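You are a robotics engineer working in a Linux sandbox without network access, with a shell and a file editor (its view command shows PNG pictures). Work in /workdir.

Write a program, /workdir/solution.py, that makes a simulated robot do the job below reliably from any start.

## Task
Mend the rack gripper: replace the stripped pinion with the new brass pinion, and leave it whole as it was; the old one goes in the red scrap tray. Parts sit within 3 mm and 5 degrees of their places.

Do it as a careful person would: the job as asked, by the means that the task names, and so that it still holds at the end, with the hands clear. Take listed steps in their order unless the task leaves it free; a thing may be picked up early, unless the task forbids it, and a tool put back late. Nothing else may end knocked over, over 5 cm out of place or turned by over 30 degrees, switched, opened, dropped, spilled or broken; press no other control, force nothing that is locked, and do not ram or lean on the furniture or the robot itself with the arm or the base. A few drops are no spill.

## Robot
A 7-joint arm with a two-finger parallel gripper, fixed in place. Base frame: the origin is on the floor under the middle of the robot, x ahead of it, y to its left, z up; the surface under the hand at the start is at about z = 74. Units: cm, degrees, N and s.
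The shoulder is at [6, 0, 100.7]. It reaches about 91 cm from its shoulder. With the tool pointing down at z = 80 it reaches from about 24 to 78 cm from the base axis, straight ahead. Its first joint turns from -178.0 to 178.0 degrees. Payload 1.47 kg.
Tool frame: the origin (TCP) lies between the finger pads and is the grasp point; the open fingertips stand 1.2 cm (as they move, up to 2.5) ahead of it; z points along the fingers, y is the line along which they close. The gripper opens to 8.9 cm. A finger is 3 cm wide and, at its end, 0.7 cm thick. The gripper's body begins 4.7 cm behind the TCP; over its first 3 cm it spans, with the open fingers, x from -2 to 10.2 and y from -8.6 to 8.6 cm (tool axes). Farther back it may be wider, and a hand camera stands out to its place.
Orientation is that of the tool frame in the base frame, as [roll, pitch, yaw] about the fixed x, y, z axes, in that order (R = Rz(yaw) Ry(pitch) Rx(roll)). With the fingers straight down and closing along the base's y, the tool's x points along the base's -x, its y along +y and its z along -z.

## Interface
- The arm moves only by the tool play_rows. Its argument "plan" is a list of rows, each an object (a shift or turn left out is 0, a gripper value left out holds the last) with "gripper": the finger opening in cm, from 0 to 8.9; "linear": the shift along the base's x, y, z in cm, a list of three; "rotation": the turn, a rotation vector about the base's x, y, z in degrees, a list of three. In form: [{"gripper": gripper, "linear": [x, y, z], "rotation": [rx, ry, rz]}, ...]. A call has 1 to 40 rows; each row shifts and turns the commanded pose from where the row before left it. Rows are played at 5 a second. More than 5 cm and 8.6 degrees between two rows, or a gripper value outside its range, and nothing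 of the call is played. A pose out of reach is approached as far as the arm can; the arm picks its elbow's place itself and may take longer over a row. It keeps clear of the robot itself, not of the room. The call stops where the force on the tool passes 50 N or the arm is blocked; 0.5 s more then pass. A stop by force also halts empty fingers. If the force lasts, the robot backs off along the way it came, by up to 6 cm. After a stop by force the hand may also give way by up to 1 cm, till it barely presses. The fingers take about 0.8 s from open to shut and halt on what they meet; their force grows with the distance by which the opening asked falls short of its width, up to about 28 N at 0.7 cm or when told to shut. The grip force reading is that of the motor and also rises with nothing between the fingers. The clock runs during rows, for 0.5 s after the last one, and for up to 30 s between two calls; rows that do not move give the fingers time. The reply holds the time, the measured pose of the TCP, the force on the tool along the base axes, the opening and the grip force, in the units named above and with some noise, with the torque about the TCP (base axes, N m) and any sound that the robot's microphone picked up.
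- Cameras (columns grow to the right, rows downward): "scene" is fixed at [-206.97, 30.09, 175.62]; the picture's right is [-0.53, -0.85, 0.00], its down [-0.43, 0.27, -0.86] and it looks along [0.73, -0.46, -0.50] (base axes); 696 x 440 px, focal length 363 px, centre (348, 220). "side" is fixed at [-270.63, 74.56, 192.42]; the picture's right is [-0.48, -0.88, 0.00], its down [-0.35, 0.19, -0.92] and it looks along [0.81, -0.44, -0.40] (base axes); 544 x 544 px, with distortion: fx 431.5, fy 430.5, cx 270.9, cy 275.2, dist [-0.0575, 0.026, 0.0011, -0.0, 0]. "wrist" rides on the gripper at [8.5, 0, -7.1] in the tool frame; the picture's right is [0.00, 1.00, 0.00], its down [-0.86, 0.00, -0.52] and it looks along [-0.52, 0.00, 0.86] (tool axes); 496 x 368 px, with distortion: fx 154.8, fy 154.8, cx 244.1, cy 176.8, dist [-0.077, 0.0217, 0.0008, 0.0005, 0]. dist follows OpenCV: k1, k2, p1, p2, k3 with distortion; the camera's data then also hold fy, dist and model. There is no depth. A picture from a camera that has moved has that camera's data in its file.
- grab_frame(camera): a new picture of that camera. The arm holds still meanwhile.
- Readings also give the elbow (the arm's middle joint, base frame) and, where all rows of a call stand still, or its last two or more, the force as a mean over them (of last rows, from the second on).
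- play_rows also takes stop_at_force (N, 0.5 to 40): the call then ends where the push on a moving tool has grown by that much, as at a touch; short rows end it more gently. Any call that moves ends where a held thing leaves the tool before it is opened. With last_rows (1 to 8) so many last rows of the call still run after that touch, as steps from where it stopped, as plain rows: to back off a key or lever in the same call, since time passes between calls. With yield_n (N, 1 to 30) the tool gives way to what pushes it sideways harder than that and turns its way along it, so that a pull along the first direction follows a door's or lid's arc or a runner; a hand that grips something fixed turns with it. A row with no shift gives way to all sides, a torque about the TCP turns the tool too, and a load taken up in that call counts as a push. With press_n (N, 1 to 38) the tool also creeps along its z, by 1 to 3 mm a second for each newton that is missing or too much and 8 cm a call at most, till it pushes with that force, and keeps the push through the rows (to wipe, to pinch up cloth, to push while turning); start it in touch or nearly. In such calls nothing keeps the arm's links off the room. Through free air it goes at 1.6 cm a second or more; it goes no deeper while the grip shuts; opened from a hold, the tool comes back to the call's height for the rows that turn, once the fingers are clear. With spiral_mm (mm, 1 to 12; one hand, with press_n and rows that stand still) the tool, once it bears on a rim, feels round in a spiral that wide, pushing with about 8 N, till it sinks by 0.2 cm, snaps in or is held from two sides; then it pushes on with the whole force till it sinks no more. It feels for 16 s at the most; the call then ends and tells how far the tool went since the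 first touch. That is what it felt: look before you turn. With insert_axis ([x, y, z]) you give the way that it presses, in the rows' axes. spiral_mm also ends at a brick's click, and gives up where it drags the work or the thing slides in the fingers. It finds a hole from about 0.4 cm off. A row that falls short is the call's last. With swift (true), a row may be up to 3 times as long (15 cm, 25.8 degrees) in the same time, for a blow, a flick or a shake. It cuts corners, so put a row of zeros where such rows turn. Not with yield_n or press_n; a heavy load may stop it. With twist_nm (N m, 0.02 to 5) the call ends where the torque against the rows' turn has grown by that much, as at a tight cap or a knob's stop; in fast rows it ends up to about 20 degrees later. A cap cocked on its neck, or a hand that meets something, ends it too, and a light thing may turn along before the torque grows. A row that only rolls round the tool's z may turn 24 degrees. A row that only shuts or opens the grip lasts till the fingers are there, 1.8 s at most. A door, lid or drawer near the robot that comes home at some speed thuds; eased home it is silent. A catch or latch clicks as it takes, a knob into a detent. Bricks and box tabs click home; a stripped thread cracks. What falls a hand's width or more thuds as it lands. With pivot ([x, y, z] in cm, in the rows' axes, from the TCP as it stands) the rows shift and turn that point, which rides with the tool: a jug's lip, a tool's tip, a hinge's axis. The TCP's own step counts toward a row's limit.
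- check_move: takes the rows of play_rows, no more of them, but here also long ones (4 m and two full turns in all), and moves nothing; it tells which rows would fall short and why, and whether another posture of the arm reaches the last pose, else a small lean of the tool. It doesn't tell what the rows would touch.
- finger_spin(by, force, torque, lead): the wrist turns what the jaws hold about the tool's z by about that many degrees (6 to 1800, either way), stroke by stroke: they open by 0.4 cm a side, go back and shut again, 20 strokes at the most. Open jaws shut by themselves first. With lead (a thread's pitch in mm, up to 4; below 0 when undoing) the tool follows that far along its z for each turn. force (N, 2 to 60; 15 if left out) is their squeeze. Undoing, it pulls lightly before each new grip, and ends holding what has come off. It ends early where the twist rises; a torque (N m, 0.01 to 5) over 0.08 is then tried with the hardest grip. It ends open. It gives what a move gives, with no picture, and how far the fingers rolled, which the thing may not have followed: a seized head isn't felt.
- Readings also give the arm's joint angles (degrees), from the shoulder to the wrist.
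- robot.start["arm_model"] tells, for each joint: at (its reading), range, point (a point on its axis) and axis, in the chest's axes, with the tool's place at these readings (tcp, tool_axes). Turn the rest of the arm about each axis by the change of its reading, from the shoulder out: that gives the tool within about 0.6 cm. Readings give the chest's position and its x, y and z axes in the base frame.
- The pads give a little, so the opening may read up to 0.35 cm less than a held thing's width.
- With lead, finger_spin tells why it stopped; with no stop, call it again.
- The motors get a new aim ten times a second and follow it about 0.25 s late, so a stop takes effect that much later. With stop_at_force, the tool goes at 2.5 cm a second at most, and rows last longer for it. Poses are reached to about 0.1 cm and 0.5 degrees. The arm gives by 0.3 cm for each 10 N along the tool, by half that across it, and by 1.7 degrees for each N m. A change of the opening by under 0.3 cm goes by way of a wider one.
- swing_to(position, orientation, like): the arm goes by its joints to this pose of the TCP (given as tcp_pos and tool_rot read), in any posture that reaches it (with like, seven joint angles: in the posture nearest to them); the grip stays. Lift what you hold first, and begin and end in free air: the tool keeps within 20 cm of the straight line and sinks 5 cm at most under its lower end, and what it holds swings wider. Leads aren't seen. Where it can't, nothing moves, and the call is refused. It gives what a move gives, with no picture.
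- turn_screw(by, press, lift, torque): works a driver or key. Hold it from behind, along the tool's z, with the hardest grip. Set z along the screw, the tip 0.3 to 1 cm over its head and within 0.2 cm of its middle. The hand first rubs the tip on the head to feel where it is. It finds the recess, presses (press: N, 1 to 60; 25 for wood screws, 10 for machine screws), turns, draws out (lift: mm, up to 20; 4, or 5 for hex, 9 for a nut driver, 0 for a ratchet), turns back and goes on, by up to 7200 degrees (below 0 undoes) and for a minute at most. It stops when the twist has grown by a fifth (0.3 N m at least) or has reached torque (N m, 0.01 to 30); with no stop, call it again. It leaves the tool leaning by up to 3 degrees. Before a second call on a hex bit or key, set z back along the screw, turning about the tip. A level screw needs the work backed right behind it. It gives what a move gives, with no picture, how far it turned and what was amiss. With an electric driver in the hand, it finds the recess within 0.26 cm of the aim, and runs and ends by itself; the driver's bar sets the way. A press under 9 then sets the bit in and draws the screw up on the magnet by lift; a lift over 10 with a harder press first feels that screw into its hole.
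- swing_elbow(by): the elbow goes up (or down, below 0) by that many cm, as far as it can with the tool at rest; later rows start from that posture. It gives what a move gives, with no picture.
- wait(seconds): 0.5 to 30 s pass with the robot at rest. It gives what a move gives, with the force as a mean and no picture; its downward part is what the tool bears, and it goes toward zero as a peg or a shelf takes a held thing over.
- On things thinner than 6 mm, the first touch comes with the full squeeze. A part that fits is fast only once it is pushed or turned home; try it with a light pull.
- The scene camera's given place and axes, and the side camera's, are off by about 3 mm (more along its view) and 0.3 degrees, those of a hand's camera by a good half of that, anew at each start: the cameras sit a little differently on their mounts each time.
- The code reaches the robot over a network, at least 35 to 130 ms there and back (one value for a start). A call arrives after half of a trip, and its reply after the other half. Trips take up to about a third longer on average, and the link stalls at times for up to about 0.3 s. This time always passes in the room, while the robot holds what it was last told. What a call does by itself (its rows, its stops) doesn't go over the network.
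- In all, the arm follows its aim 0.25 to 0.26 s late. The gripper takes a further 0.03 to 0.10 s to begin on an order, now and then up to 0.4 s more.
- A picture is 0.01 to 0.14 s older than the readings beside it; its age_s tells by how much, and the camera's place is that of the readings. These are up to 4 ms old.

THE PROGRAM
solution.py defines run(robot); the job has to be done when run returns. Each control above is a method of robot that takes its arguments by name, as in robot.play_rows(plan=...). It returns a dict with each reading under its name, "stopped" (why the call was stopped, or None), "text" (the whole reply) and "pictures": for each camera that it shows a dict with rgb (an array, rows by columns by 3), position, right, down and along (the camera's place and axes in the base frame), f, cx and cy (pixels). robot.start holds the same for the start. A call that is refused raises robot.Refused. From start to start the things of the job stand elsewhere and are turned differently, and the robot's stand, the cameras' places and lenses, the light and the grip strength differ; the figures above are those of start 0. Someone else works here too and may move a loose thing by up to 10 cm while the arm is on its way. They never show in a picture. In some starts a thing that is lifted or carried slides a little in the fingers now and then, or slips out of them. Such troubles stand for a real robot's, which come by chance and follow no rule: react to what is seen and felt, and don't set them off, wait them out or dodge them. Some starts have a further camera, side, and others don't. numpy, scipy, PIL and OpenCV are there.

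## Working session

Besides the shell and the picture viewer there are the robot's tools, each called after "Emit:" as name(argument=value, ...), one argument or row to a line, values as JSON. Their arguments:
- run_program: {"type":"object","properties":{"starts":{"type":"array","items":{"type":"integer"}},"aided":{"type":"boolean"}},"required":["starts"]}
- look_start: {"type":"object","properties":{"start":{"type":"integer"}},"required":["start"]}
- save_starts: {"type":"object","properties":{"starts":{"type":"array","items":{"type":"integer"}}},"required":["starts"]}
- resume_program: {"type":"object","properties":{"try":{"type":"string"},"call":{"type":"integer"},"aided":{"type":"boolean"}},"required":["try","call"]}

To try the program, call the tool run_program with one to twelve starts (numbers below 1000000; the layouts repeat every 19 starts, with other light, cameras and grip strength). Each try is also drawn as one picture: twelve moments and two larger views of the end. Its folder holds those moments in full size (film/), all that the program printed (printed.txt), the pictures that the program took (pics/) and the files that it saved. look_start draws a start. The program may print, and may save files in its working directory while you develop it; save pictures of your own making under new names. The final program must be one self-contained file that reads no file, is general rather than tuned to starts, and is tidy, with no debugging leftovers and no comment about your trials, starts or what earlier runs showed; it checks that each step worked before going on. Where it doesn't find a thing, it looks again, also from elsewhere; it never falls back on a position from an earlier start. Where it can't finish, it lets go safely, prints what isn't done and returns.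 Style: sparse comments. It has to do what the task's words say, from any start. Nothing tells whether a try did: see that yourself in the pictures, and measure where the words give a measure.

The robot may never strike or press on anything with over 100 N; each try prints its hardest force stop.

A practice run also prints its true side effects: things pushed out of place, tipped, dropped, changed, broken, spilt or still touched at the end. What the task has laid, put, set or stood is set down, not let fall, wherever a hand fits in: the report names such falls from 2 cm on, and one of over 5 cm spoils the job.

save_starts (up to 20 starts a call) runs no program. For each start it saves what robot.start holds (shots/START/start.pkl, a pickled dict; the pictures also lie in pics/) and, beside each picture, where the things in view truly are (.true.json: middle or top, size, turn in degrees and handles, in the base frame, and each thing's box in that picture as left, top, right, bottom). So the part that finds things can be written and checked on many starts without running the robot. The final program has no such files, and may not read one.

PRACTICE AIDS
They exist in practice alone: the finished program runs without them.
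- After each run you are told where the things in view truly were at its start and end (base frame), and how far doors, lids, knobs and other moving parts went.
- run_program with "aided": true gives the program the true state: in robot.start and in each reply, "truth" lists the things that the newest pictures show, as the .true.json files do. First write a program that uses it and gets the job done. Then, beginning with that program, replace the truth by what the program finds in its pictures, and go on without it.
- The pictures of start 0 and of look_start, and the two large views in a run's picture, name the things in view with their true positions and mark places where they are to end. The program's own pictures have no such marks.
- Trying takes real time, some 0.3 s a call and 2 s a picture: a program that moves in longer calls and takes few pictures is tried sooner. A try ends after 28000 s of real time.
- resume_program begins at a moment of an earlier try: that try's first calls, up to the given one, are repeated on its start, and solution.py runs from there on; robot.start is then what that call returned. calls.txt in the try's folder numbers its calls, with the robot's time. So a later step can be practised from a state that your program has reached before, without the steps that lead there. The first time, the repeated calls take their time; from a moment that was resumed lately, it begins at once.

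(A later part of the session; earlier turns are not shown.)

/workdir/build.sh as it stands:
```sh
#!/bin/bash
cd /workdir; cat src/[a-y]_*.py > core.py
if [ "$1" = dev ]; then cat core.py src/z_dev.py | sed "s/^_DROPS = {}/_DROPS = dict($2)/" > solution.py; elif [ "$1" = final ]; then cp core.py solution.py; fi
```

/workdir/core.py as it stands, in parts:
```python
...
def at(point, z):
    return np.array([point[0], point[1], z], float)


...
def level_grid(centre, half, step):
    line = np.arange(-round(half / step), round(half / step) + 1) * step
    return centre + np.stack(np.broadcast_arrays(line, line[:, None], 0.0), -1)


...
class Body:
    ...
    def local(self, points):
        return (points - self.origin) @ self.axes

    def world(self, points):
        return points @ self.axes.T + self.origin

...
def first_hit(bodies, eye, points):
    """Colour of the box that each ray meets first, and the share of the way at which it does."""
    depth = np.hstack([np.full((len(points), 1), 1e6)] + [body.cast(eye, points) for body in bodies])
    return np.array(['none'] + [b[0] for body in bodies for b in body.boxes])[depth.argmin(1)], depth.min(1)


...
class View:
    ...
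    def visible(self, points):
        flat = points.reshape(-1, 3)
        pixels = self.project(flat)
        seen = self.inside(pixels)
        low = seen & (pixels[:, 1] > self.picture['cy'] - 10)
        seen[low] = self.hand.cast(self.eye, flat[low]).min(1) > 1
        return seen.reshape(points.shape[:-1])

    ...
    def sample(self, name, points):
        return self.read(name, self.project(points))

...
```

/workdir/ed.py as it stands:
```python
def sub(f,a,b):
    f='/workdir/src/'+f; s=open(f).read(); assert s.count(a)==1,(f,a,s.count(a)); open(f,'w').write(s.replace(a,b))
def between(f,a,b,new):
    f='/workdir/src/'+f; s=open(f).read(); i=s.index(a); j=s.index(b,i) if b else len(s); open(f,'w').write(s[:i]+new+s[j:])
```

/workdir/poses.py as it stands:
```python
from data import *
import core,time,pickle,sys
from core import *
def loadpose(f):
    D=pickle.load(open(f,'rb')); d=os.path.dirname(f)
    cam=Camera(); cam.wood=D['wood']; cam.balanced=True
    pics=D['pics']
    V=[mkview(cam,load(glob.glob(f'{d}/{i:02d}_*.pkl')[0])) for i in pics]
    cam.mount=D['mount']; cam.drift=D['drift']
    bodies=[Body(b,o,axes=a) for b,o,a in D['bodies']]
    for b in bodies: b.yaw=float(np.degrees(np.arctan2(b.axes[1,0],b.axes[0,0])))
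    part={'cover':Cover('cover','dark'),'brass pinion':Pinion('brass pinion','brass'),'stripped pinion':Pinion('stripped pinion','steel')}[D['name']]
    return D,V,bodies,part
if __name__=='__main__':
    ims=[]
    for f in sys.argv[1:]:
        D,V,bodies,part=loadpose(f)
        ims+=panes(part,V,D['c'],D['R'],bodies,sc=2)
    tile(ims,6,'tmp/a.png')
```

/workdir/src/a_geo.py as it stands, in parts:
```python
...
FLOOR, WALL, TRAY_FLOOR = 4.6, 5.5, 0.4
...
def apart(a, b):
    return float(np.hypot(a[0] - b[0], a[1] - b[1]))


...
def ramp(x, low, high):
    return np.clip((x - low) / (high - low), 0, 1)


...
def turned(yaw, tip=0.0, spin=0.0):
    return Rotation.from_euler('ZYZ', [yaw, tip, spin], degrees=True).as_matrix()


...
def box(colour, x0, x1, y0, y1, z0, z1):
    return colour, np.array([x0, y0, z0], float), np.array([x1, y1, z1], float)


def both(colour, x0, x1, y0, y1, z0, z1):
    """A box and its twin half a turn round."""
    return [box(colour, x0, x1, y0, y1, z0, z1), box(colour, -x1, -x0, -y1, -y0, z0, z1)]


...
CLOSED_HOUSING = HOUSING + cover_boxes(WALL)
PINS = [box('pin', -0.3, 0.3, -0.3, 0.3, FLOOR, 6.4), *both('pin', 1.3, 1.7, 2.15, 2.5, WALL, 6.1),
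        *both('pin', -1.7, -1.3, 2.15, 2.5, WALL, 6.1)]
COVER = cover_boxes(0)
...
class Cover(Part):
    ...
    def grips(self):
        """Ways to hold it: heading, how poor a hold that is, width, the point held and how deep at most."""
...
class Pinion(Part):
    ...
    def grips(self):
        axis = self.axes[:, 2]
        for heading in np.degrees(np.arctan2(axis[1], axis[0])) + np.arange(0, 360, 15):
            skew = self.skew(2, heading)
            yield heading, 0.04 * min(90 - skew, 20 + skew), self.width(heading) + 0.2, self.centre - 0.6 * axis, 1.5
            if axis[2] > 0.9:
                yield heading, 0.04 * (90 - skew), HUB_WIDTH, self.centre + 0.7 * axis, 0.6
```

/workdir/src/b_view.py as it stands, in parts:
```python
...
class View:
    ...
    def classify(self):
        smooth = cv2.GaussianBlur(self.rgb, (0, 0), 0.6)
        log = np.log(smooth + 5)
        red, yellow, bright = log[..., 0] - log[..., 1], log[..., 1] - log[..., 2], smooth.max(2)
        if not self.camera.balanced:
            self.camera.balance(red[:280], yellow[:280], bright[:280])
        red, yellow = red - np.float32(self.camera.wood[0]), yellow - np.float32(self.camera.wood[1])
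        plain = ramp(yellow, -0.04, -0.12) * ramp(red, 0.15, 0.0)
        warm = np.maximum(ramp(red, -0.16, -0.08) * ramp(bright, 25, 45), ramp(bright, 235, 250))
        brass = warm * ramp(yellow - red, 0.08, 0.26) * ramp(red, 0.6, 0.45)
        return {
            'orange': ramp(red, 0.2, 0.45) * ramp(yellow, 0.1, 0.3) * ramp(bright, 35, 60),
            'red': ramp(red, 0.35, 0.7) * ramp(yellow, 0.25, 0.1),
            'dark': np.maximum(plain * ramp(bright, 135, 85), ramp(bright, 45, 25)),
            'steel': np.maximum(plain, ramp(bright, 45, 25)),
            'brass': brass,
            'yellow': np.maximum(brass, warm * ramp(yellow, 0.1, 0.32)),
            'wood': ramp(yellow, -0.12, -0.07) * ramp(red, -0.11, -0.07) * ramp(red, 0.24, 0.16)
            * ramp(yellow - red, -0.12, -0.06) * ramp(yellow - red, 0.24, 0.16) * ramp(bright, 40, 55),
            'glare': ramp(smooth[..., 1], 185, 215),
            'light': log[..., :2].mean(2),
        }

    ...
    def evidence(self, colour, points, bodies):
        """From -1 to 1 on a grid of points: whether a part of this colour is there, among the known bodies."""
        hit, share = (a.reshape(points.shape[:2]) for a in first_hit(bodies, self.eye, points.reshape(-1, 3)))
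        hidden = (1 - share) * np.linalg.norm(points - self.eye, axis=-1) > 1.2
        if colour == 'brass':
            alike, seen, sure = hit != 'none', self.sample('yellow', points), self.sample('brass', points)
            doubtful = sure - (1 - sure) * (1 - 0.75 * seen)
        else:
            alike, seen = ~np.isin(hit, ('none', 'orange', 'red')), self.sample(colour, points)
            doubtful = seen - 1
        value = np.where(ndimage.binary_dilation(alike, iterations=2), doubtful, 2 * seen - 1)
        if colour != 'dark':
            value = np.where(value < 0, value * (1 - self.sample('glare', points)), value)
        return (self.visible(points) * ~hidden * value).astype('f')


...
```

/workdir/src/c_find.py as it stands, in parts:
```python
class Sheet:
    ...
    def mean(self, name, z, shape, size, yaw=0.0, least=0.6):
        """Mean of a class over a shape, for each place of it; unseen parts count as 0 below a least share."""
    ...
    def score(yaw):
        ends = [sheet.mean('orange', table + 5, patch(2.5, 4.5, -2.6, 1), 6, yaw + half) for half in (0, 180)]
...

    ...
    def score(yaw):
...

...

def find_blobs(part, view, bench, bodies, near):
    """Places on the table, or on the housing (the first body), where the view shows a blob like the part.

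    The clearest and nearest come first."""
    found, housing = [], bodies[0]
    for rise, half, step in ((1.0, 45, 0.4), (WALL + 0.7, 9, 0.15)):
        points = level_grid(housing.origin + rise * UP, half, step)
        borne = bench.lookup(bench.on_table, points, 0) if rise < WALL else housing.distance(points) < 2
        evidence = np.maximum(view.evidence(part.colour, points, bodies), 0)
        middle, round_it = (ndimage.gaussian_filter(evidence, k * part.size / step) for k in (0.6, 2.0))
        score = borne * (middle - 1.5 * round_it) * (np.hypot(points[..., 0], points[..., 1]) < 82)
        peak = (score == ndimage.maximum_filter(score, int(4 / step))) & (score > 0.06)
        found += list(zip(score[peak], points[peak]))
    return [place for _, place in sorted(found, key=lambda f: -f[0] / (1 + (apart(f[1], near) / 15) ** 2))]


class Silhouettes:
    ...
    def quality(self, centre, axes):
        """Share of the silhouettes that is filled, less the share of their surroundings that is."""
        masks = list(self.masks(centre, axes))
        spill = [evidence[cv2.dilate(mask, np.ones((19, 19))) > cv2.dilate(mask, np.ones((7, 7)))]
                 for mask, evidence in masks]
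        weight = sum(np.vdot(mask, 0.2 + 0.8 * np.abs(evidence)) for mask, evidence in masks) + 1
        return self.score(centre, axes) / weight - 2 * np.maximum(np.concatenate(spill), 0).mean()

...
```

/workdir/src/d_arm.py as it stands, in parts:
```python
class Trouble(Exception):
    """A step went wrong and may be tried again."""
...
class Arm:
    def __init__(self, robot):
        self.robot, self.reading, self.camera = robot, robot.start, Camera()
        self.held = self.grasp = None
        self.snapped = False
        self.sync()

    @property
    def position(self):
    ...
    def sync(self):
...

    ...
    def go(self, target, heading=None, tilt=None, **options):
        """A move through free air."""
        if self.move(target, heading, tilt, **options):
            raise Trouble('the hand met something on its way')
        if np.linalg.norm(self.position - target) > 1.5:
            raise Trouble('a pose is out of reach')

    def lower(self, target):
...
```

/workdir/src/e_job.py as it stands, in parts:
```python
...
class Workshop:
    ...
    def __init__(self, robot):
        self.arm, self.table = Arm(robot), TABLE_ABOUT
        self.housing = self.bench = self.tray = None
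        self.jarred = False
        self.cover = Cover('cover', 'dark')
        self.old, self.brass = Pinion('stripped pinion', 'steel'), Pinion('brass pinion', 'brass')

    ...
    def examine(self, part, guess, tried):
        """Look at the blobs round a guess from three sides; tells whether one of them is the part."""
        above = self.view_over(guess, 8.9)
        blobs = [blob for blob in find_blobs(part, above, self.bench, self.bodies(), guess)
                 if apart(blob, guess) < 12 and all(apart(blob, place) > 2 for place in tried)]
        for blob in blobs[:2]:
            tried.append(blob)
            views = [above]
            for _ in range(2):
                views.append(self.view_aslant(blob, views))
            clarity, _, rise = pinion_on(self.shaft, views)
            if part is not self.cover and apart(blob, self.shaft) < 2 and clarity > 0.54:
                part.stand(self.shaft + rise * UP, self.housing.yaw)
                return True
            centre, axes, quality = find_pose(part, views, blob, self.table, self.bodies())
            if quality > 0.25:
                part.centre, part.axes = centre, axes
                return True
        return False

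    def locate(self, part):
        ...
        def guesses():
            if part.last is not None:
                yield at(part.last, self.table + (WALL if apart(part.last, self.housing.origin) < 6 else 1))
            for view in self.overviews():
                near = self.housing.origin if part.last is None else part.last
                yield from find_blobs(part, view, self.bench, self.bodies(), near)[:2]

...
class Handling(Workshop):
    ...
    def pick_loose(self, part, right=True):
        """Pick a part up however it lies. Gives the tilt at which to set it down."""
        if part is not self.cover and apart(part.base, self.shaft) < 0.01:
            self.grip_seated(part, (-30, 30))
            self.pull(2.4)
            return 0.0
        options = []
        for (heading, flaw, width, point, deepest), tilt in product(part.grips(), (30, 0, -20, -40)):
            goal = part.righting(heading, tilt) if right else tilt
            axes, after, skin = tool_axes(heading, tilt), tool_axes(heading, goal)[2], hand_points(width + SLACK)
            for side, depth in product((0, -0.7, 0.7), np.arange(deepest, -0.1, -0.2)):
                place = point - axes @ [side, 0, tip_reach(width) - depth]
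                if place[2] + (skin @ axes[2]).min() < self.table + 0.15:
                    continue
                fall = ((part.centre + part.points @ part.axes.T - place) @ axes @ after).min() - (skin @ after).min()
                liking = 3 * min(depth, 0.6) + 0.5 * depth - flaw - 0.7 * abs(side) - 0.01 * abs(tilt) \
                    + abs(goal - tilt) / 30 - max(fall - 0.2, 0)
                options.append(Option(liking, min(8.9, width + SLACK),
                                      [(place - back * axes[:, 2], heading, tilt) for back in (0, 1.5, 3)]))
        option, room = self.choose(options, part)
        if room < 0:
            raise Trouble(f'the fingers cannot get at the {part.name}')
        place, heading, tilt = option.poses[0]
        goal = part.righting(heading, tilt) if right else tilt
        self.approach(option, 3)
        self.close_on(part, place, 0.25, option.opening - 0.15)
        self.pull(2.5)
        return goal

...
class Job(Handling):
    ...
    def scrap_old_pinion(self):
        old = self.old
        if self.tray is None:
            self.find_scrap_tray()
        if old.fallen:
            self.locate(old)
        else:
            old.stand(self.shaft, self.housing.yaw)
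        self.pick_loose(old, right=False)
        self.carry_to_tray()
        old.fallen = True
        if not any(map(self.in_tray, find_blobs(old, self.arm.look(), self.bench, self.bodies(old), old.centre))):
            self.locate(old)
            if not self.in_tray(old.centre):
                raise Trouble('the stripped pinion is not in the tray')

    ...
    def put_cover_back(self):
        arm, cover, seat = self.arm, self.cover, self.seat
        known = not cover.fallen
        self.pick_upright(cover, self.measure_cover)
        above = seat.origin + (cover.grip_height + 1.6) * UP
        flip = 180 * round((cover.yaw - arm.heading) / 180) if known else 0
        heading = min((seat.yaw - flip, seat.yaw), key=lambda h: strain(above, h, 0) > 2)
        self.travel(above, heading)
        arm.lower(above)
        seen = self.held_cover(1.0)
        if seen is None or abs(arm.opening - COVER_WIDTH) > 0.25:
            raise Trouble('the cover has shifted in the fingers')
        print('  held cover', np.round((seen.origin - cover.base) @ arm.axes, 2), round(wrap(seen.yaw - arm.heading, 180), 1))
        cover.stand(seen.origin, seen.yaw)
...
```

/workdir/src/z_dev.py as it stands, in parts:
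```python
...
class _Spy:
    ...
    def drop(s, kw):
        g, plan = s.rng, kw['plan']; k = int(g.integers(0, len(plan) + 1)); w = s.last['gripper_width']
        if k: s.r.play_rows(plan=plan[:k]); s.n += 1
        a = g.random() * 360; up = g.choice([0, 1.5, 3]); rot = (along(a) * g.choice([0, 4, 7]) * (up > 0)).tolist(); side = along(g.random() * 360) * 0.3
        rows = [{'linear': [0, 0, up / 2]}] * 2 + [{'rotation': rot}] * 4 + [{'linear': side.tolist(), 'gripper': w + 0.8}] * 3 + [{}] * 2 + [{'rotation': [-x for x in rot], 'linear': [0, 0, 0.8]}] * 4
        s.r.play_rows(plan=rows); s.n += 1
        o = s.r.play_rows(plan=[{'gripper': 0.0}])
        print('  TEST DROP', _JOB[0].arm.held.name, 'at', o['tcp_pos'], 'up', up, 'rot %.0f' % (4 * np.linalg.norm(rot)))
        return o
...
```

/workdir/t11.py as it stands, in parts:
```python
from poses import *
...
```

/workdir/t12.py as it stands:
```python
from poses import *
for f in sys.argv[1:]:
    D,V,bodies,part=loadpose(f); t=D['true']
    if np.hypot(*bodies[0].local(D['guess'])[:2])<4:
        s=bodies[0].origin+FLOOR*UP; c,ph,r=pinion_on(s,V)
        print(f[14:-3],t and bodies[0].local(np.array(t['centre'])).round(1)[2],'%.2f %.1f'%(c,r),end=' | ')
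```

Emit:
run_program(
  starts=[19,21,22,24],
  aided=true,
)

```text
start 19: the program ran to its end; ended at 1713 s after 950 calls; force stops 0; side effects: none; picture: runs/025_start19/film.png
truly, at the start (base frame, cm): brass pinion middle [31.4, 53.2, 75.0], turned 78.0 degrees; gear cover middle [37.3, 45.8, 80.3], turned -45.0 degrees; red scrap tray top [21.1, 56.4, 74.4], turned -45.0 degrees; red lead middle [62.7, 4.7, 74.3]; black gripper jaw middle [41.5, 42.6, 80.4], slid to 0.0 (shut 0.0, open 2.0)
truly, at the end (base frame, cm): brass pinion middle [31.4, 53.2, 75.0], turned 78.0 degrees; gear cover middle [27.5, 36.5, 74.8], turned -55.0 degrees; stripped pinion middle [38.3, 46.8, 80.3], turned -46.0 degrees; red scrap tray top [21.1, 56.4, 74.4], turned -45.0 degrees; grey gripper jaw middle [33.2, 49.0, 80.4], slid to 0.0 (shut 0.0, open 2.0); red scrap tray middle [21.1, 56.4, 75.4], turned -45.0 degrees; black gripper jaw middle [41.5, 42.6, 80.4], slid to 0.0 (shut 0.0, open 2.0)
truly, parts that move: black gripper jaw slides from 0 (shut) to 20 (open) mm: 0 at the start, 0 to 0 on the way, 0 at the end; grey gripper jaw slides from 0 (shut) to 20 (open) mm: 0 at the start, 0 to 0 on the way, 0 at the end
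es/numpy/_core/_methods.py:144: RuntimeWarning: invalid value encountered in divide
  ret = ret.dtype.type(ret / rcount)
  pose strip pic 278 [42.3 20.3 75. ] tilt 0 q nan | true ([38.3, 46.8, 80.3], 88)
  pose strip pic 284 [31.6 66.5 75. ] tilt 180 q -0.43 | true ([38.3, 46.8, 80.3], 88)
  pose strip pic 287 [-5.8 47.2 75. ] tilt 0 q 0.02 | true ([38.3, 46.8, 80.3], 88)
  pose strip pic 289 [-10.3  52.4  75. ] tilt 180 q -0.70 | true ([38.3, 46.8, 80.3], 88)
  pose strip pic 293 [46.  51.8 75. ] tilt 180 q -0.13 | true ([38.3, 46.8, 80.3], 88)
  pose strip pic 295 [46.  33.4 75. ] tilt 0 q -0.89 | true ([38.3, 46.8, 80.3], 88)
  pose strip pic 298 [-7.2 48.2 75.1] tilt 118 q -0.06 | true ([38.3, 46.8, 80.3], 88)
  pose strip pic 300 [ 1.6 34.5 75. ] tilt 180 q 0.24 | true ([38.3, 46.8, 80.3], 88)
Trying to put the stripped pinion in the tray: the stripped pinion was not found.
  pose strip pic 303 [38.3 46.8 80.5] tilt 80 q 0.20 | true ([38.3, 46.8, 80.3], 88)
  pose strip pic 305 [51.1 46.7 75.1] tilt 118 q -0.25 | true ([38.3, 46.8, 80.3], 88)
  pose strip pic 309 [41.3  8.2 75.1] tilt 118 q -0.58 | true ([38.3, 46.8, 80.3], 88)
  pose strip pic 311 [26.5 17.2 75. ] tilt 0 q -0.28 | true ([38.3, 46.8, 80.3], 88)
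  pose strip pic 319 [20.2 19.5 75. ] tilt 0 q -0.38 | true ([38.3, 46.8, 80.3], 88)
  pose strip pic 321 [26.2 15.6 75. ] tilt 0 q -0.59 | true ([38.3, 46.8, 80.3], 88)
  pose strip pic 325 [41.9 56.  75. ] tilt 180 q -0.34 | true ([38.3, 46.8, 80.3], 88)
  pose strip pic 327 [37.2 41.6 75. ] tilt 180 q 0.06 | true ([38.3, 46.8, 80.3], 88)
  pose strip pic 331 [31.5 66.6 75. ] tilt 180 q -0.53 | true ([38.3, 46.8, 80.3], 88)
  pose strip pic 334 [-8.4 49.3 75. ] tilt 180 q -0.12 | true ([38.3, 46.8, 80.3], 88)
  pose strip pic 336 [-10.2  52.5  75. ] tilt 180 q -0.61 | true ([38.3, 46.8, 80.3], 88)
  pose strip pic 340 [44.7 53.3 75. ] tilt 180 q -0.35 | true ([38.3, 46.8, 80.3], 88)
  pose strip pic 342 [51.9 31.4 75.3] tilt 90 q -0.74 | true ([38.3, 46.8, 80.3], 88)
  pose strip pic 345 [ 0.6 45.7 75.3] tilt 90 q -0.26 | true ([38.3, 46.8, 80.3], 88)
  pose strip pic 347 [ 6.7 37.6 75.1] tilt 118 q -0.39 | true ([38.3, 46.8, 80.3], 88)
Trying to put the stripped pinion in the tray: the stripped pinion was not found.
Stopped (the stripped pinion was not found). Not done: put the stripped pinion in the tray, fit the brass pinion, put the cover back.
calls 950 pics 348 cpu 302 t 1713.3 housing [37.34 45.81 74.02] 314.9 seat [37.35 45.78 79.52]

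start 21: the program ran to its end; ended at 174 s after 116 calls; force stops 0; side effects: none; picture: runs/025_start21/film.png
truly, at the start (base frame, cm): brass pinion middle [19.8, 43.9, 75.0], turned 98.0 degrees; gear cover middle [30.3, 52.9, 80.3], turned -45.0 degrees; red scrap tray top [14.0, 63.5, 74.4], turned -45.0 degrees; red lead middle [55.6, 11.8, 74.3]; red plug middle [61.2, 21.1, 74.6], turned -45.0 degrees; red plug middle [64.9, 17.4, 74.6], turned -45.0 degrees; black gripper jaw middle [34.4, 49.7, 80.4], slid to 0.0 (shut 0.0, open 2.0); white plug middle [68.3, 14.0, 74.6], turned -45.0 degrees
truly, at the end (base frame, cm): gear cover middle [30.3, 52.9, 80.3], turned 135.0 degrees; stripped pinion middle [14.0, 63.6, 75.4], turned -30.0 degrees; red scrap tray top [14.0, 63.5, 74.4], turned -45.0 degrees; black gripper jaw middle [34.4, 49.7, 80.4], slid to 0.0 (shut 0.0, open 2.0); grey gripper jaw middle [26.1, 56.1, 80.4], slid to 0.0 (shut 0.0, open 2.0); red scrap tray middle [14.0, 63.5, 75.4], turned -45.0 degrees; gripper leaflet middle [46.6, 76.4, 87.3], turned -30.0 degrees
truly, parts that move: black gripper jaw slides from 0 (shut) to 20 (open) mm: 0 at the start, 0 to 0 on the way, 0 at the end; grey gripper jaw slides from 0 (shut) to 20 (open) mm: 0 at the start, 0 to 0 on the way, 0 at the end
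  TEST DROP cover at [39.08, 60.29, 85.22] up 1.5 rot 28
Trying to take the cover off: a pose is out of reach.
  pose cover pic 15 [46.7 53.  74.8] tilt 0 q 0.87 | true ([46.7, 52.9, 74.8], 0)
  teeth 0.7 clarity 0.80 rise 0.0
  held cover [-0.05  0.    0.01] 0.2
  cover rise -0.09 0.79
Done: the brass pinion is fitted, the cover is back on and the stripped pinion is in the tray.
calls 116 pics 26 cpu 20 t 174.0 housing [30.26 52.89 74.01] 314.9 seat [30.31 52.86 79.51]

start 22: the program ran to its end; ended at 210 s after 111 calls; force stops 0; side effects: gr pinion is still touched; picture: runs/025_start22/film.png
truly, at the start (base frame, cm): brass pinion middle [29.0, 66.4, 75.0], turned -154.0 degrees; gear cover middle [33.8, 49.4, 80.3], turned -45.0 degrees; red scrap tray top [17.5, 60.0, 74.4], turned -45.0 degrees; red scrap tray middle [17.5, 60.0, 75.4], turned -45.0 degrees
truly, at the end (base frame, cm): brass pinion middle [9.2, 47.5, 99.3], turned -143.0 degrees; gear cover middle [25.0, 40.4, 74.8], turned -45.0 degrees; stripped pinion middle [17.2, 59.8, 75.4], turned 11.0 degrees; red scrap tray top [17.5, 60.0, 74.4], turned -45.0 degrees; grey gripper jaw middle [29.6, 52.5, 80.4], slid to -0.0 (shut 0.0, open 2.0); red scrap tray middle [17.5, 60.0, 75.4], turned -45.0 degrees; black gripper jaw middle [38.0, 46.2, 80.4], slid to -0.0 (shut 0.0, open 2.0)
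truly, parts that move: grey gripper jaw slides from 0 (shut) to 20 (open) mm: 0 at the start, 0 to 0 on the way, -0 at the end; black gripper jaw slides from 0 (shut) to 20 (open) mm: 0 at the start, 0 to 0.6 on the way, -0 at the end
  TEST DROP stripped pinion at [33.79, 50.25, 91.26] up 0.0 rot 0
Trying to put the stripped pinion in the tray: the stripped pinion slipped out of the fingers.
  pose strip pic 13 [33.9 49.4 80.1] tilt 125 q 0.37 | true ([33.8, 49.3, 80.4], 0)
  TEST DROP brass pinion at [28.83, 66.4, 86.0] up 1.5 rot 16
Trying to fit the brass pinion: a pose is out of reach.
Trying to fit the brass pinion: a pose is out of reach.
Trying to fit the brass pinion: a pose is out of reach.
Trying to fit the brass pinion: a pose is out of reach.
Trying to fit the brass pinion: a pose is out of reach.
Trying to fit the brass pinion: a pose is out of reach.
Trying to fit the brass pinion: a pose is out of reach.
Trying to fit the brass pinion: a pose is out of reach.
Trying to fit the brass pinion: a pose is out of reach.
Trying to fit the brass pinion: a pose is out of reach.
Stopped (a pose is out of reach). Not done: fit the brass pinion, put the cover back.
Standing clear: a pose is out of reach.
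Standing clear: a pose is out of reach.
Standing clear: a pose is out of reach.
calls 111 pics 18 cpu 26 t 209.6 housing [33.79 49.38 73.99] 314.9 seat [33.85 49.3  79.49]

start 24: the program ran to its end; ended at 311 s after 155 calls; force stops 0; side effects: gr pinion old was dropped, not set down; picture: runs/025_start24/film.png
truly, at the start (base frame, cm): brass pinion middle [36.6, 41.9, 75.0], turned -154.0 degrees; gear cover middle [26.7, 49.4, 80.3], turned -45.0 degrees; red scrap tray top [10.5, 60.0, 74.4], turned -45.0 degrees; black gripper jaw middle [30.9, 46.2, 80.4], slid to 0.0 (shut 0.0, open 2.0); grey gripper jaw middle [22.6, 52.5, 80.4], slid to 0.0 (shut 0.0, open 2.0); red scrap tray middle [10.5, 60.0, 75.4], turned -45.0 degrees
truly, at the end (base frame, cm): brass pinion middle [36.6, 41.9, 75.0], turned -154.0 degrees; gear cover middle [17.9, 35.6, 74.8], turned 162.0 degrees; stripped pinion middle [23.9, 52.7, 79.6], turned -114.0 degrees; red scrap tray top [10.5, 60.0, 74.4], turned -45.0 degrees; grey gripper jaw middle [22.6, 52.5, 80.4], slid to -0.0 (shut 0.0, open 2.0); black gripper jaw middle [30.9, 46.2, 80.4], slid to 0.0 (shut 0.0, open 2.0); gripper leaflet middle [36.1, 74.0, 87.3], turned -38.0 degrees; red scrap tray middle [10.5, 60.0, 75.4], turned -45.0 degrees
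truly, parts that move: black gripper jaw slides from 0 (shut) to 20 (open) mm: 0 at the start, 0 to 0 on the way, 0 at the end; grey gripper jaw slides from 0 (shut) to 20 (open) mm: 0 at the start, 0 to 0 on the way, -0 at the end
  TEST DROP cover at [25.9, 48.49, 86.88] up 0.0 rot 0
Trying to take the cover off: the cover slipped out of the fingers.
  pose cover pic 15 [15.8 36.9 74.8] tilt 180 q 0.75 | true ([15.8, 36.8, 74.8], 180)
  pose cover pic 18 [10.9 20.  74.8] tilt 180 q -0.35 | true ([16.1, 35.9, 76.2], 90)
  pose cover pic 20 [15.9 36.  76.2] tilt 90 q 0.54 | true ([16.1, 35.9, 76.2], 90)
  pose cover pic 23 [17.9 35.7 74.8] tilt 0 q 0.82 | true ([17.9, 35.6, 74.8], 0)
  TEST DROP stripped pinion at [26.34, 48.48, 94.57] up 3.0 rot 16
Trying to put the stripped pinion in the tray: the stripped pinion slipped out of the fingers.
  pose strip pic 26 [23.9 52.6 79.7] tilt 97 q 0.40 | true ([23.9, 52.7, 79.6], 0)
Trying to put the stripped pinion in the tray: the fingers cannot get at the stripped pinion.
  pose strip pic 29 [23.8 52.7 79.4] tilt 91 q 0.52 | true ([23.9, 52.7, 79.6], 0)
Trying to put the stripped pinion in the tray: the fingers cannot get at the stripped pinion.
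  pose strip pic 32 [23.8 52.6 79.6] tilt 89 q 0.42 | true ([23.9, 52.7, 79.6], 0)
Trying to put the stripped pinion in the tray: the fingers cannot get at the stripped pinion.
  pose strip pic 35 [23.9 52.6 79.6] tilt 95 q 0.48 | true ([23.9, 52.7, 79.6], 0)
Trying to put the stripped pinion in the tray: the fingers cannot get at the stripped pinion.
  pose strip pic 38 [23.8 52.6 79.5] tilt 97 q 0.49 | true ([23.9, 52.7, 79.6], 0)
Trying to put the stripped pinion in the tray: the fingers cannot get at the stripped pinion.
  pose strip pic 41 [23.8 52.6 79.5] tilt 98 q 0.51 | true ([23.9, 52.7, 79.6], 0)
Trying to put the stripped pinion in the tray: the fingers cannot get at the stripped pinion.
  pose strip pic 44 [23.9 52.6 79.7] tilt 94 q 0.49 | true ([23.9, 52.7, 79.6], 0)
Trying to put the stripped pinion in the tray: the fingers cannot get at the stripped pinion.
Stopped (the fingers cannot get at the stripped pinion). Not done: put the stripped pinion in the tray, fit the brass pinion, put the cover back.
calls 155 pics 45 cpu 96 t 311.1 housing [26.74 49.36 74.02] 315.1 seat [26.79 49.34 79.52]
```

```bash
cd /workdir && python3 poses.py runs/025_start19/pose_303.pk runs/025_start24/pose_26.pk runs/025_start22/pose_13.pk runs/025_start19/pose_300.pk runs/025_start24/pose_20.pk; grep -v "pose strip" runs/025_start19/printed.txt | head -8 | cut -c1-150;  grep "pose " runs/025_start19/printed.txt | awk '{for(i=1;i<=NF;i++) if($i=="q" && $(i+1)>0.1) print}' | cut -c1-100
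```

```text
  TEST DROP cover at [27.82, 37.38, 88.39] up 1.5 rot 28
Trying to take the cover off: the cover slipped out of the fingers.
  pose cover pic 15 [27.5 36.6 74.8] tilt 0 q 0.87 | true ([27.5, 36.5, 74.8], 0)
  TEST DROP stripped pinion at [37.01, 46.83, 90.86] up 1.5 rot 0
Trying to put the stripped pinion in the tray: the stripped pinion slipped out of the fingers.
Trying to put the stripped pinion in the tray: the stripped pinion was not found.
Trying to put the stripped pinion in the tray: the stripped pinion was not found.
Trying to put the stripped pinion in the tray: the stripped pinion was not found.
  pose cover pic 15 [27.5 36.6 74.8] tilt 0 q 0.87 | true ([27.5, 36.5, 74.8], 0)
  pose strip pic 18 [38.3 46.8 80.6] tilt 94 q 0.22 | true ([38.3, 46.8, 80.3], 88)
  pose strip pic 42 [38.3 46.5 80.5] tilt 76 q 0.19 | true ([38.3, 46.8, 80.3], 88)
  pose strip pic 69 [38.3 46.8 80.5] tilt 91 q 0.25 | true ([38.3, 46.8, 80.3], 88)
  pose strip pic 102 [-7.6 49.2 75.1] tilt 118 q 0.19 | true ([38.3, 46.8, 80.3], 88)
  pose strip pic 165 [38.3 46.8 80.6] tilt 80 q 0.24 | true ([38.3, 46.8, 80.3], 88)
  pose strip pic 174 [40.8 43.9 84.5] tilt 103 q 0.14 | true ([38.3, 46.8, 80.3], 88)
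  pose strip pic 278 [42.3 20.3 75. ] tilt 0 q nan | true ([38.3, 46.8, 80.3], 88)
  pose strip pic 300 [ 1.6 34.5 75. ] tilt 180 q 0.24 | true ([38.3, 46.8, 80.3], 88)
  pose strip pic 303 [38.3 46.8 80.5] tilt 80 q 0.20 | true ([38.3, 46.8, 80.3], 88)
```

View /workdir/tmp/a.png

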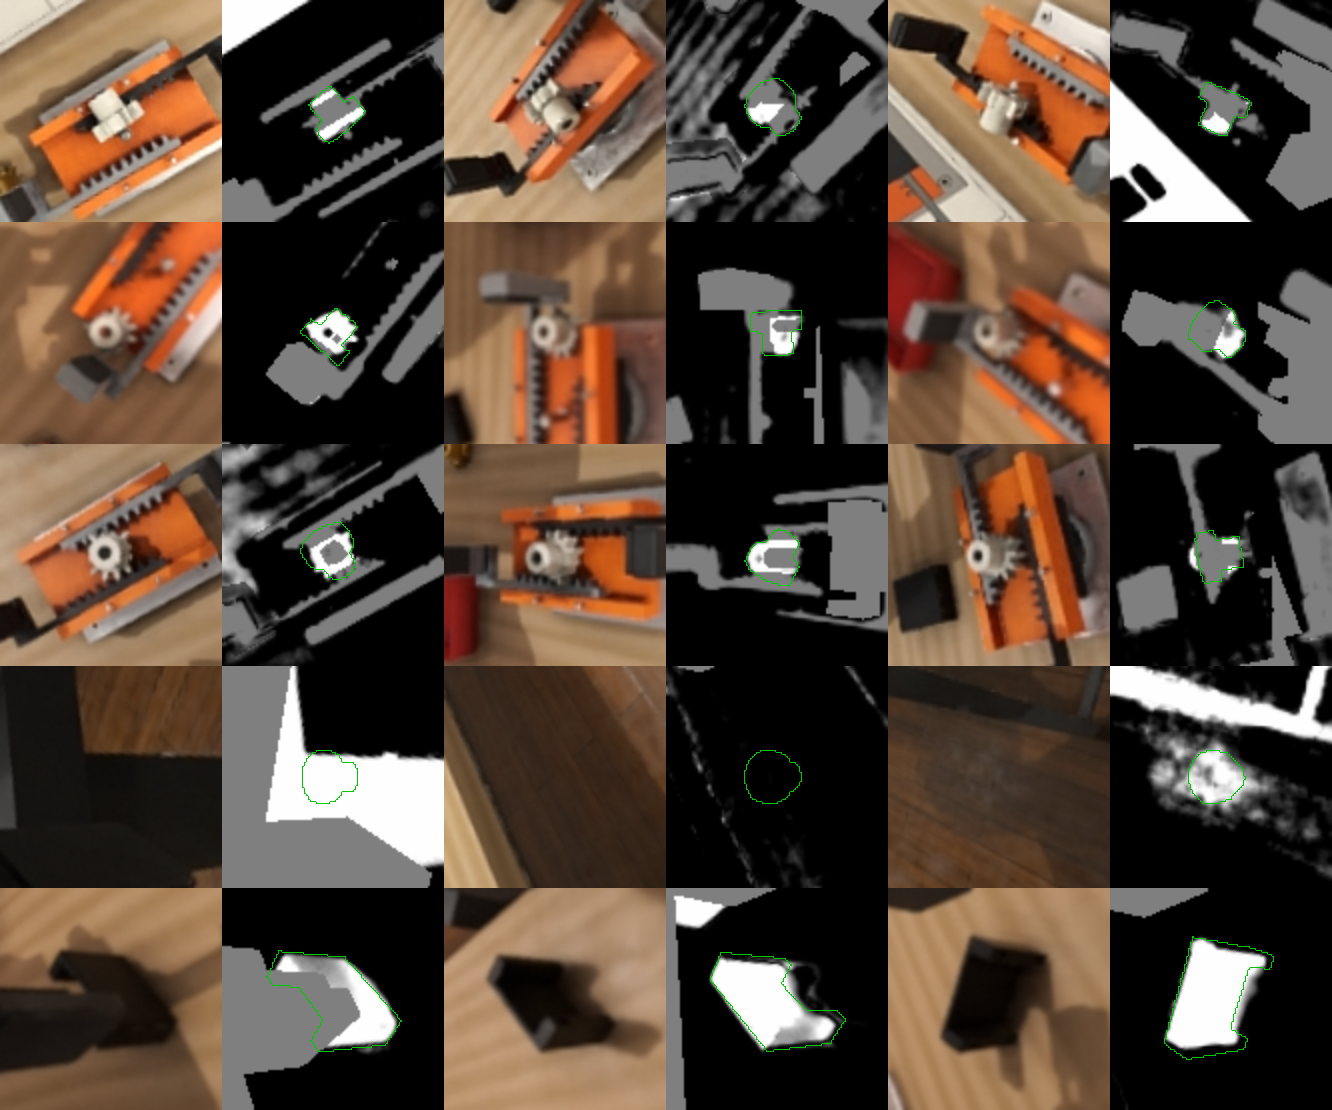

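```bash
cd /workdir && cat > t13.py <<'E'
from poses import *
import matplotlib
E
python3 -c "import matplotlib; print(matplotlib.__version__)"; cat > t13.py <<'E'
from poses import *
def feats(v,pts):
    rgb=v.sample(cv2.GaussianBlur(v.rgb,(0,0),.6),pts[None])[0]; l=np.log(rgb+5)
    return l[:,0]-l[:,1]-v.camera.wood[0], l[:,1]-l[:,2]-v.camera.wood[1], rgb.max(1)
g=np.random.default_rng(0)
for f in ['runs/025_start19/pose_18.pk','runs/025_start24/pose_26.pk','runs/025_start22/pose_13.pk']:
    D,V,bodies,part=loadpose(f); c=np.array(D['true']['centre']); H=bodies[0]
    for v in V:
        p=g.normal(size=(400,3)); p=c+0.8*p/np.linalg.norm(p,axis=1)[:,None]
        r,y,b=feats(v,p)
        w=level_grid(at(c,74),12,.4).reshape(-1,3); w=w[(first_hit(bodies,v.eye,w)[0]=='none')&v.visible(w)&(H.local(w)[:,1]<6)]
        rw,yw,bw=feats(v,w)
        k=H.world(np.array([[u*s,1.65*s,5.45] for u in np.arange(2,6,.1) for s in (1,-1)])); rk,yk,bk=feats(v,k)
        P=lambda x,q=(10,50,90):np.percentile(x,q).round(2).tolist()
        print('pin r',P(r),'y',P(y),'b',P(b.round()),'| wood r',P(rw,(5,50)),'y',P(yw,(5,50)),'b',P(bw.round(),(50,)),'| rack b',P(bk.round(),(30,85)))
E
python3 t13.py
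```

```text
pin r [-0.17, -0.15, -0.12] y [-0.22, -0.2, -0.17] b [144.9, 225.5, 253.0] | wood r [-0.04, -0.0] y [-0.08, -0.01] b [199.0] | rack b [74.7, 171.0]
pin r [-0.13, -0.1, -0.04] y [-0.18, -0.15, -0.1] b [90.9, 138.0, 173.1] | wood r [-0.02, 0.01] y [-0.04, 0.01] b [175.0] | rack b [44.4, 143.15]
pin r [-0.17, -0.12, -0.03] y [-0.21, -0.16, -0.09] b [123.0, 185.0, 249.0] | wood r [-0.03, 0.01] y [-0.07, -0.0] b [194.0] | rack b [89.0, 108.0]
pin r [-0.15, -0.12, -0.01] y [-0.23, -0.19, -0.14] b [87.9, 164.0, 226.0] | wood r [-0.02, 0.06] y [-0.07, 0.01] b [134.0] | rack b [66.0, 98.3]
pin r [-0.15, -0.08, -0.04] y [-0.23, -0.19, -0.13] b [104.0, 151.5, 197.1] | wood r [-0.02, 0.05] y [-0.07, 0.01] b [133.0] | rack b [119.7, 135.0]
pin r [-0.11, -0.06, 0.05] y [-0.2, -0.16, -0.11] b [104.0, 136.0, 179.1] | wood r [-0.01, 0.02] y [-0.05, 0.01] b [173.0] | rack b [83.0, 136.0]
pin r [-0.16, -0.15, -0.09] y [-0.22, -0.21, -0.15] b [104.0, 198.0, 220.0] | wood r [-0.05, -0.01] y [-0.09, -0.03] b [165.0] | rack b [70.7, 139.0]
pin r [-0.15, -0.12, -0.09] y [-0.2, -0.17, -0.13] b [103.0, 157.0, 200.1] | wood r [-0.03, 0.0] y [-0.05, 0.0] b [175.0] | rack b [47.7, 89.0]
pin r [-0.15, -0.13, -0.08] y [-0.21, -0.18, -0.12] b [103.0, 148.0, 201.1] | wood r [-0.04, -0.0] y [-0.08, -0.02] b [159.0] | rack b [68.4, 87.9]Traceback (most recent call last):
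  File "<string>", line 1, in <module>
    import matplotlib; print(matplotlib.__version__)
    ^^^^^^^^^^^^^^^^^
ModuleNotFoundError: No module named 'matplotlib'
```

```bash
cd /workdir && python3 - <<'E'
from ed import *
sub('b_view.py',"""            'steel': np.maximum(plain, ramp(bright, 45, 25)),
""","""            'pale': np.maximum(plain * ramp(yellow + 0.4 * red, -0.09, -0.15) * (0.5 + ramp(bright, 50, 90) / 2),
                               ramp(bright, 45, 25) / 2),
""")
sub('e_job.py',"'stripped pinion', 'steel'","'stripped pinion', 'pale'")
sub('c_find.py',"""        score = borne * (middle - 1.5 * round_it) * (np.hypot(points[..., 0], points[..., 1]) < 82)
        peak = (score == ndimage.maximum_filter(score, int(4 / step))) & (score > 0.06)
""","""        score = borne * (middle - 1.5 * round_it) * (np.linalg.norm(points - near, axis=-1) < reach)
        peak = (score == ndimage.maximum_filter(score, int(4 / step))) & (score > (0.12 if rise < WALL else 0.04))
""")
sub('c_find.py',"def find_blobs(part, view, bench, bodies, near):","def find_blobs(part, view, bench, bodies, near, reach):")
sub('c_find.py',"""        return self.score(centre, axes) / weight - 2 * np.maximum(np.concatenate(spill), 0).mean()""",
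"""        spill = np.maximum(np.concatenate(spill), 0)
        return self.score(centre, axes) / weight - 2 * spill.sum() / (spill.size + 1)""")
f='e_job.py'
sub(f,"""find_blobs(part, above, self.bench, self.bodies(), guess)
                 if apart(blob, guess) < 12 and all(apart(blob, place) > 2 for place in tried)]""","""find_blobs(part, above, self.bench, self.bodies(), guess, 14)
                 if all(apart(blob, place) > 2 for place in tried)]""")
sub(f,"self.bodies(), near)[:2]","self.bodies(), near, 35)[:2]")
sub(f,"self.bodies(old), old.centre)))","self.bodies(old), old.centre, 8)))")
sub(f,"""                part.centre, part.axes = centre, axes
""","""                part.centre, part.axes = centre, max((axes, axes @ turned(180)), key=lambda a: np.vdot(a, part.axes))
""")
sub(f,"""        options = []
        for (heading, flaw, width, point, deepest), tilt in product(part.grips(), (30, 0, -20, -40)):""","""        options, tilts = [], [0] if apart(part.centre, self.shaft) < 0.6 else [30, 0, -20, -40]
        for (heading, flaw, width, point, deepest), tilt in product(part.grips(), tilts):""")
sub(f,"product((0, -0.7, 0.7), np.arange(deepest, -0.1, -0.2))","product((0, -0.6, 0.6, -1.1, 1.1), deepest * np.arange(1, -0.45, -0.125))")
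sub(f,"        known = not cover.fallen\n","")
sub(f," / 180) if known else 0"," / 180)")
sub('a_geo.py',"""            yield heading, 0.04 * min(90 - skew, 20 + skew), self.width(heading) + 0.2, self.centre - 0.6 * axis, 1.5
""","""            width = max(self.width(heading) + 0.2, 2.6)
            yield heading, 0.04 * min(90 - skew, 20 + skew), width, self.centre - 0.6 * axis, 1.5
""")
sub('d_arm.py',"""> 1.5:
            raise Trouble('a pose""","""> 1.5:
            self.sync()
            raise Trouble('a pose""")
sub('a_geo.py',"box('pin', -0.3, 0.3, -0.3, 0.3, FLOOR, 6.4), *both('pin', 1.3, 1.7,","box('pin', -0.3, 0.3, -0.3, 0.3, FLOOR, 6.4), *both('pin', 1.2, 1.8,")
sub('a_geo.py',"'pin', -1.7, -1.3,","'pin', -1.8, -1.2,")
sub('z_dev.py',"o = s.r.play_rows(plan=[{'gripper': 0.0}])","s.r.play_rows(plan=[{'linear': [0, 0, 0.8]}] * 3); s.n += 1\n        o = s.r.play_rows(plan=[{'gripper': 0.0}])")
sub('z_dev.py',"up = g.choice([0, 1.5, 3])","up = g.choice([0, 0, 1.5])")
E
sed -i "s/'steel'/'pale'/" poses.py; ./build.sh; OMP_NUM_THREADS=1 python3 t11.py runs/025_start19/pose_{18,42,69,102,165,174,278,300,303}.pk runs/025_start22/pose_13.pk runs/025_start24/pose_{26,29,32,35}.pk | cut -c5-; python3 t12.py runs/025_start22/pose_13.pk runs/025_start19/pose_18.pk
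```

```text
start19/pose_18.pk str loc [-0.   1.3  6.5] err [-0.1 -0.1  0.2] tilt 96/88 q 0.08 1.9s
start19/pose_42.pk str loc [0.3 1.2 6.5] err [ 0.1 -0.3  0.2] tilt 77/88 q 0.08 1.9s
start19/pose_69.pk str loc [2.4 2.9 1.1] err [ 2.8 -0.6 -5.2] tilt 118/88 q -0.48 1.1s
start19/pose_102.pk str loc [-34.2 -29.9   1.1] err [-46.3   2.1  -5.2] tilt 118/88 q -0.18 1.2s
start19/pose_165.pk str loc [-0.   1.4  6.6] err [ 0.  -0.   0.3] tilt 86/88 q 0.07 2.1s
start19/pose_174.pk str loc [ 4.2  1.1 10.6] err [ 2.8 -3.2  4.3] tilt 133/88 q 0.10 2.4s
start19/pose_278.pk str loc [ 12.9 -26.5   1.2] err [-10.6 -28.9  -5. ] tilt 90/88 q -0.73 1.2s
start19/pose_300.pk str loc [-16.1 -32.9   1. ] err [-35.6 -12.8  -5.3] tilt 0/88 q 0.05 1.4s
start19/pose_303.pk str loc [-0.   1.3  6.6] err [-0.  -0.   0.4] tilt 88/88 q 0.01 2.3s
start22/pose_13.pk str loc [0.  0.  6.1] err [ 0.   0.1 -0.3] tilt 129/0 q 0.18 2.2s
start24/pose_26.pk str loc [-4.2  0.2  5.9] err [-0.  -0.2  0.3] tilt 97/0 q 0.14 2.3s
start24/pose_29.pk str loc [-4.5  0.3  5.4] err [-0.1  0.  -0.2] tilt 89/0 q 0.38 2.2s
start24/pose_32.pk str loc [-4.4  0.2  5.6] err [-0.1 -0.1  0.1] tilt 90/0 q 0.22 2.2s
start24/pose_35.pk str loc [-4.3  0.2  5.5] err [-0.  -0.2 -0.1] tilt 95/0 q 0.35 2.3s
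22/pose_13 6.4 0.52 0.1 | 19/pose_18 6.3 0.48 0.4 | 
```

```bash
cd /workdir && python3 - <<'E'
from ed import *
sub('b_view.py',"""            'brass': brass,
""","""            'untinted': ramp(red, 0.28, 0.1),
            'brass': brass,
""")
sub('b_view.py',"""            doubtful = seen - 1
""","""            if colour == 'pale':
                seen = np.where(ndimage.binary_erosion(hit != 'none'), self.sample('untinted', points), seen)
            doubtful = seen - 1
""")
E
./build.sh; OMP_NUM_THREADS=1 python3 t11.py runs/025_start19/pose_{18,42,69,165,174,303}.pk runs/025_start22/pose_13.pk runs/025_start24/pose_{26,29,32,35}.pk | cut -c5-; python3 poses.py runs/025_start19/pose_303.pk runs/025_start19/pose_69.pk runs/025_start24/pose_26.pk runs/025_start22/pose_13.pk runs/025_start19/pose_174.pk 
```

```text
start19/pose_18.pk str loc [-0.   1.4  6.5] err [ 0.  -0.   0.2] tilt 92/88 q 0.51 1.8s
start19/pose_42.pk str loc [0.2 1.1 6.5] err [-0.  -0.4  0.3] tilt 76/88 q 0.39 2.2s
start19/pose_69.pk str loc [3.3 2.9 1.2] err [ 3.4 -1.3 -5. ] tilt 90/88 q -0.15 1.5s
start19/pose_165.pk str loc [-0.   1.4  6.5] err [0.  0.  0.2] tilt 84/88 q 0.51 1.7s
start19/pose_174.pk str loc [ 4.2  1.1 10.4] err [ 2.8 -3.2  4.1] tilt 70/88 q 0.21 2.0s
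start19/pose_303.pk str loc [0.  1.4 6.5] err [0.1 0.  0.2] tilt 81/88 q 0.49 2.0s
start22/pose_13.pk str loc [-0.  -0.2  6.4] err [-0.1 -0.   0. ] tilt 12/0 q 0.47 2.1s
start24/pose_26.pk str loc [-4.4  0.3  6.1] err [-0.1 -0.1  0.6] tilt 82/0 q 0.40 2.3s
start24/pose_29.pk str loc [-4.4  0.2  5.3] err [-0.1 -0.1 -0.3] tilt 91/0 q 0.58 2.1s
start24/pose_32.pk str loc [-4.3  0.3  5.6] err [-0.  -0.1  0. ] tilt 91/0 q 0.52 2.1s
start24/pose_35.pk str loc [-4.1  0.2  5.7] err [ 0.1 -0.2  0.2] tilt 97/0 q 0.57 1.8s
```

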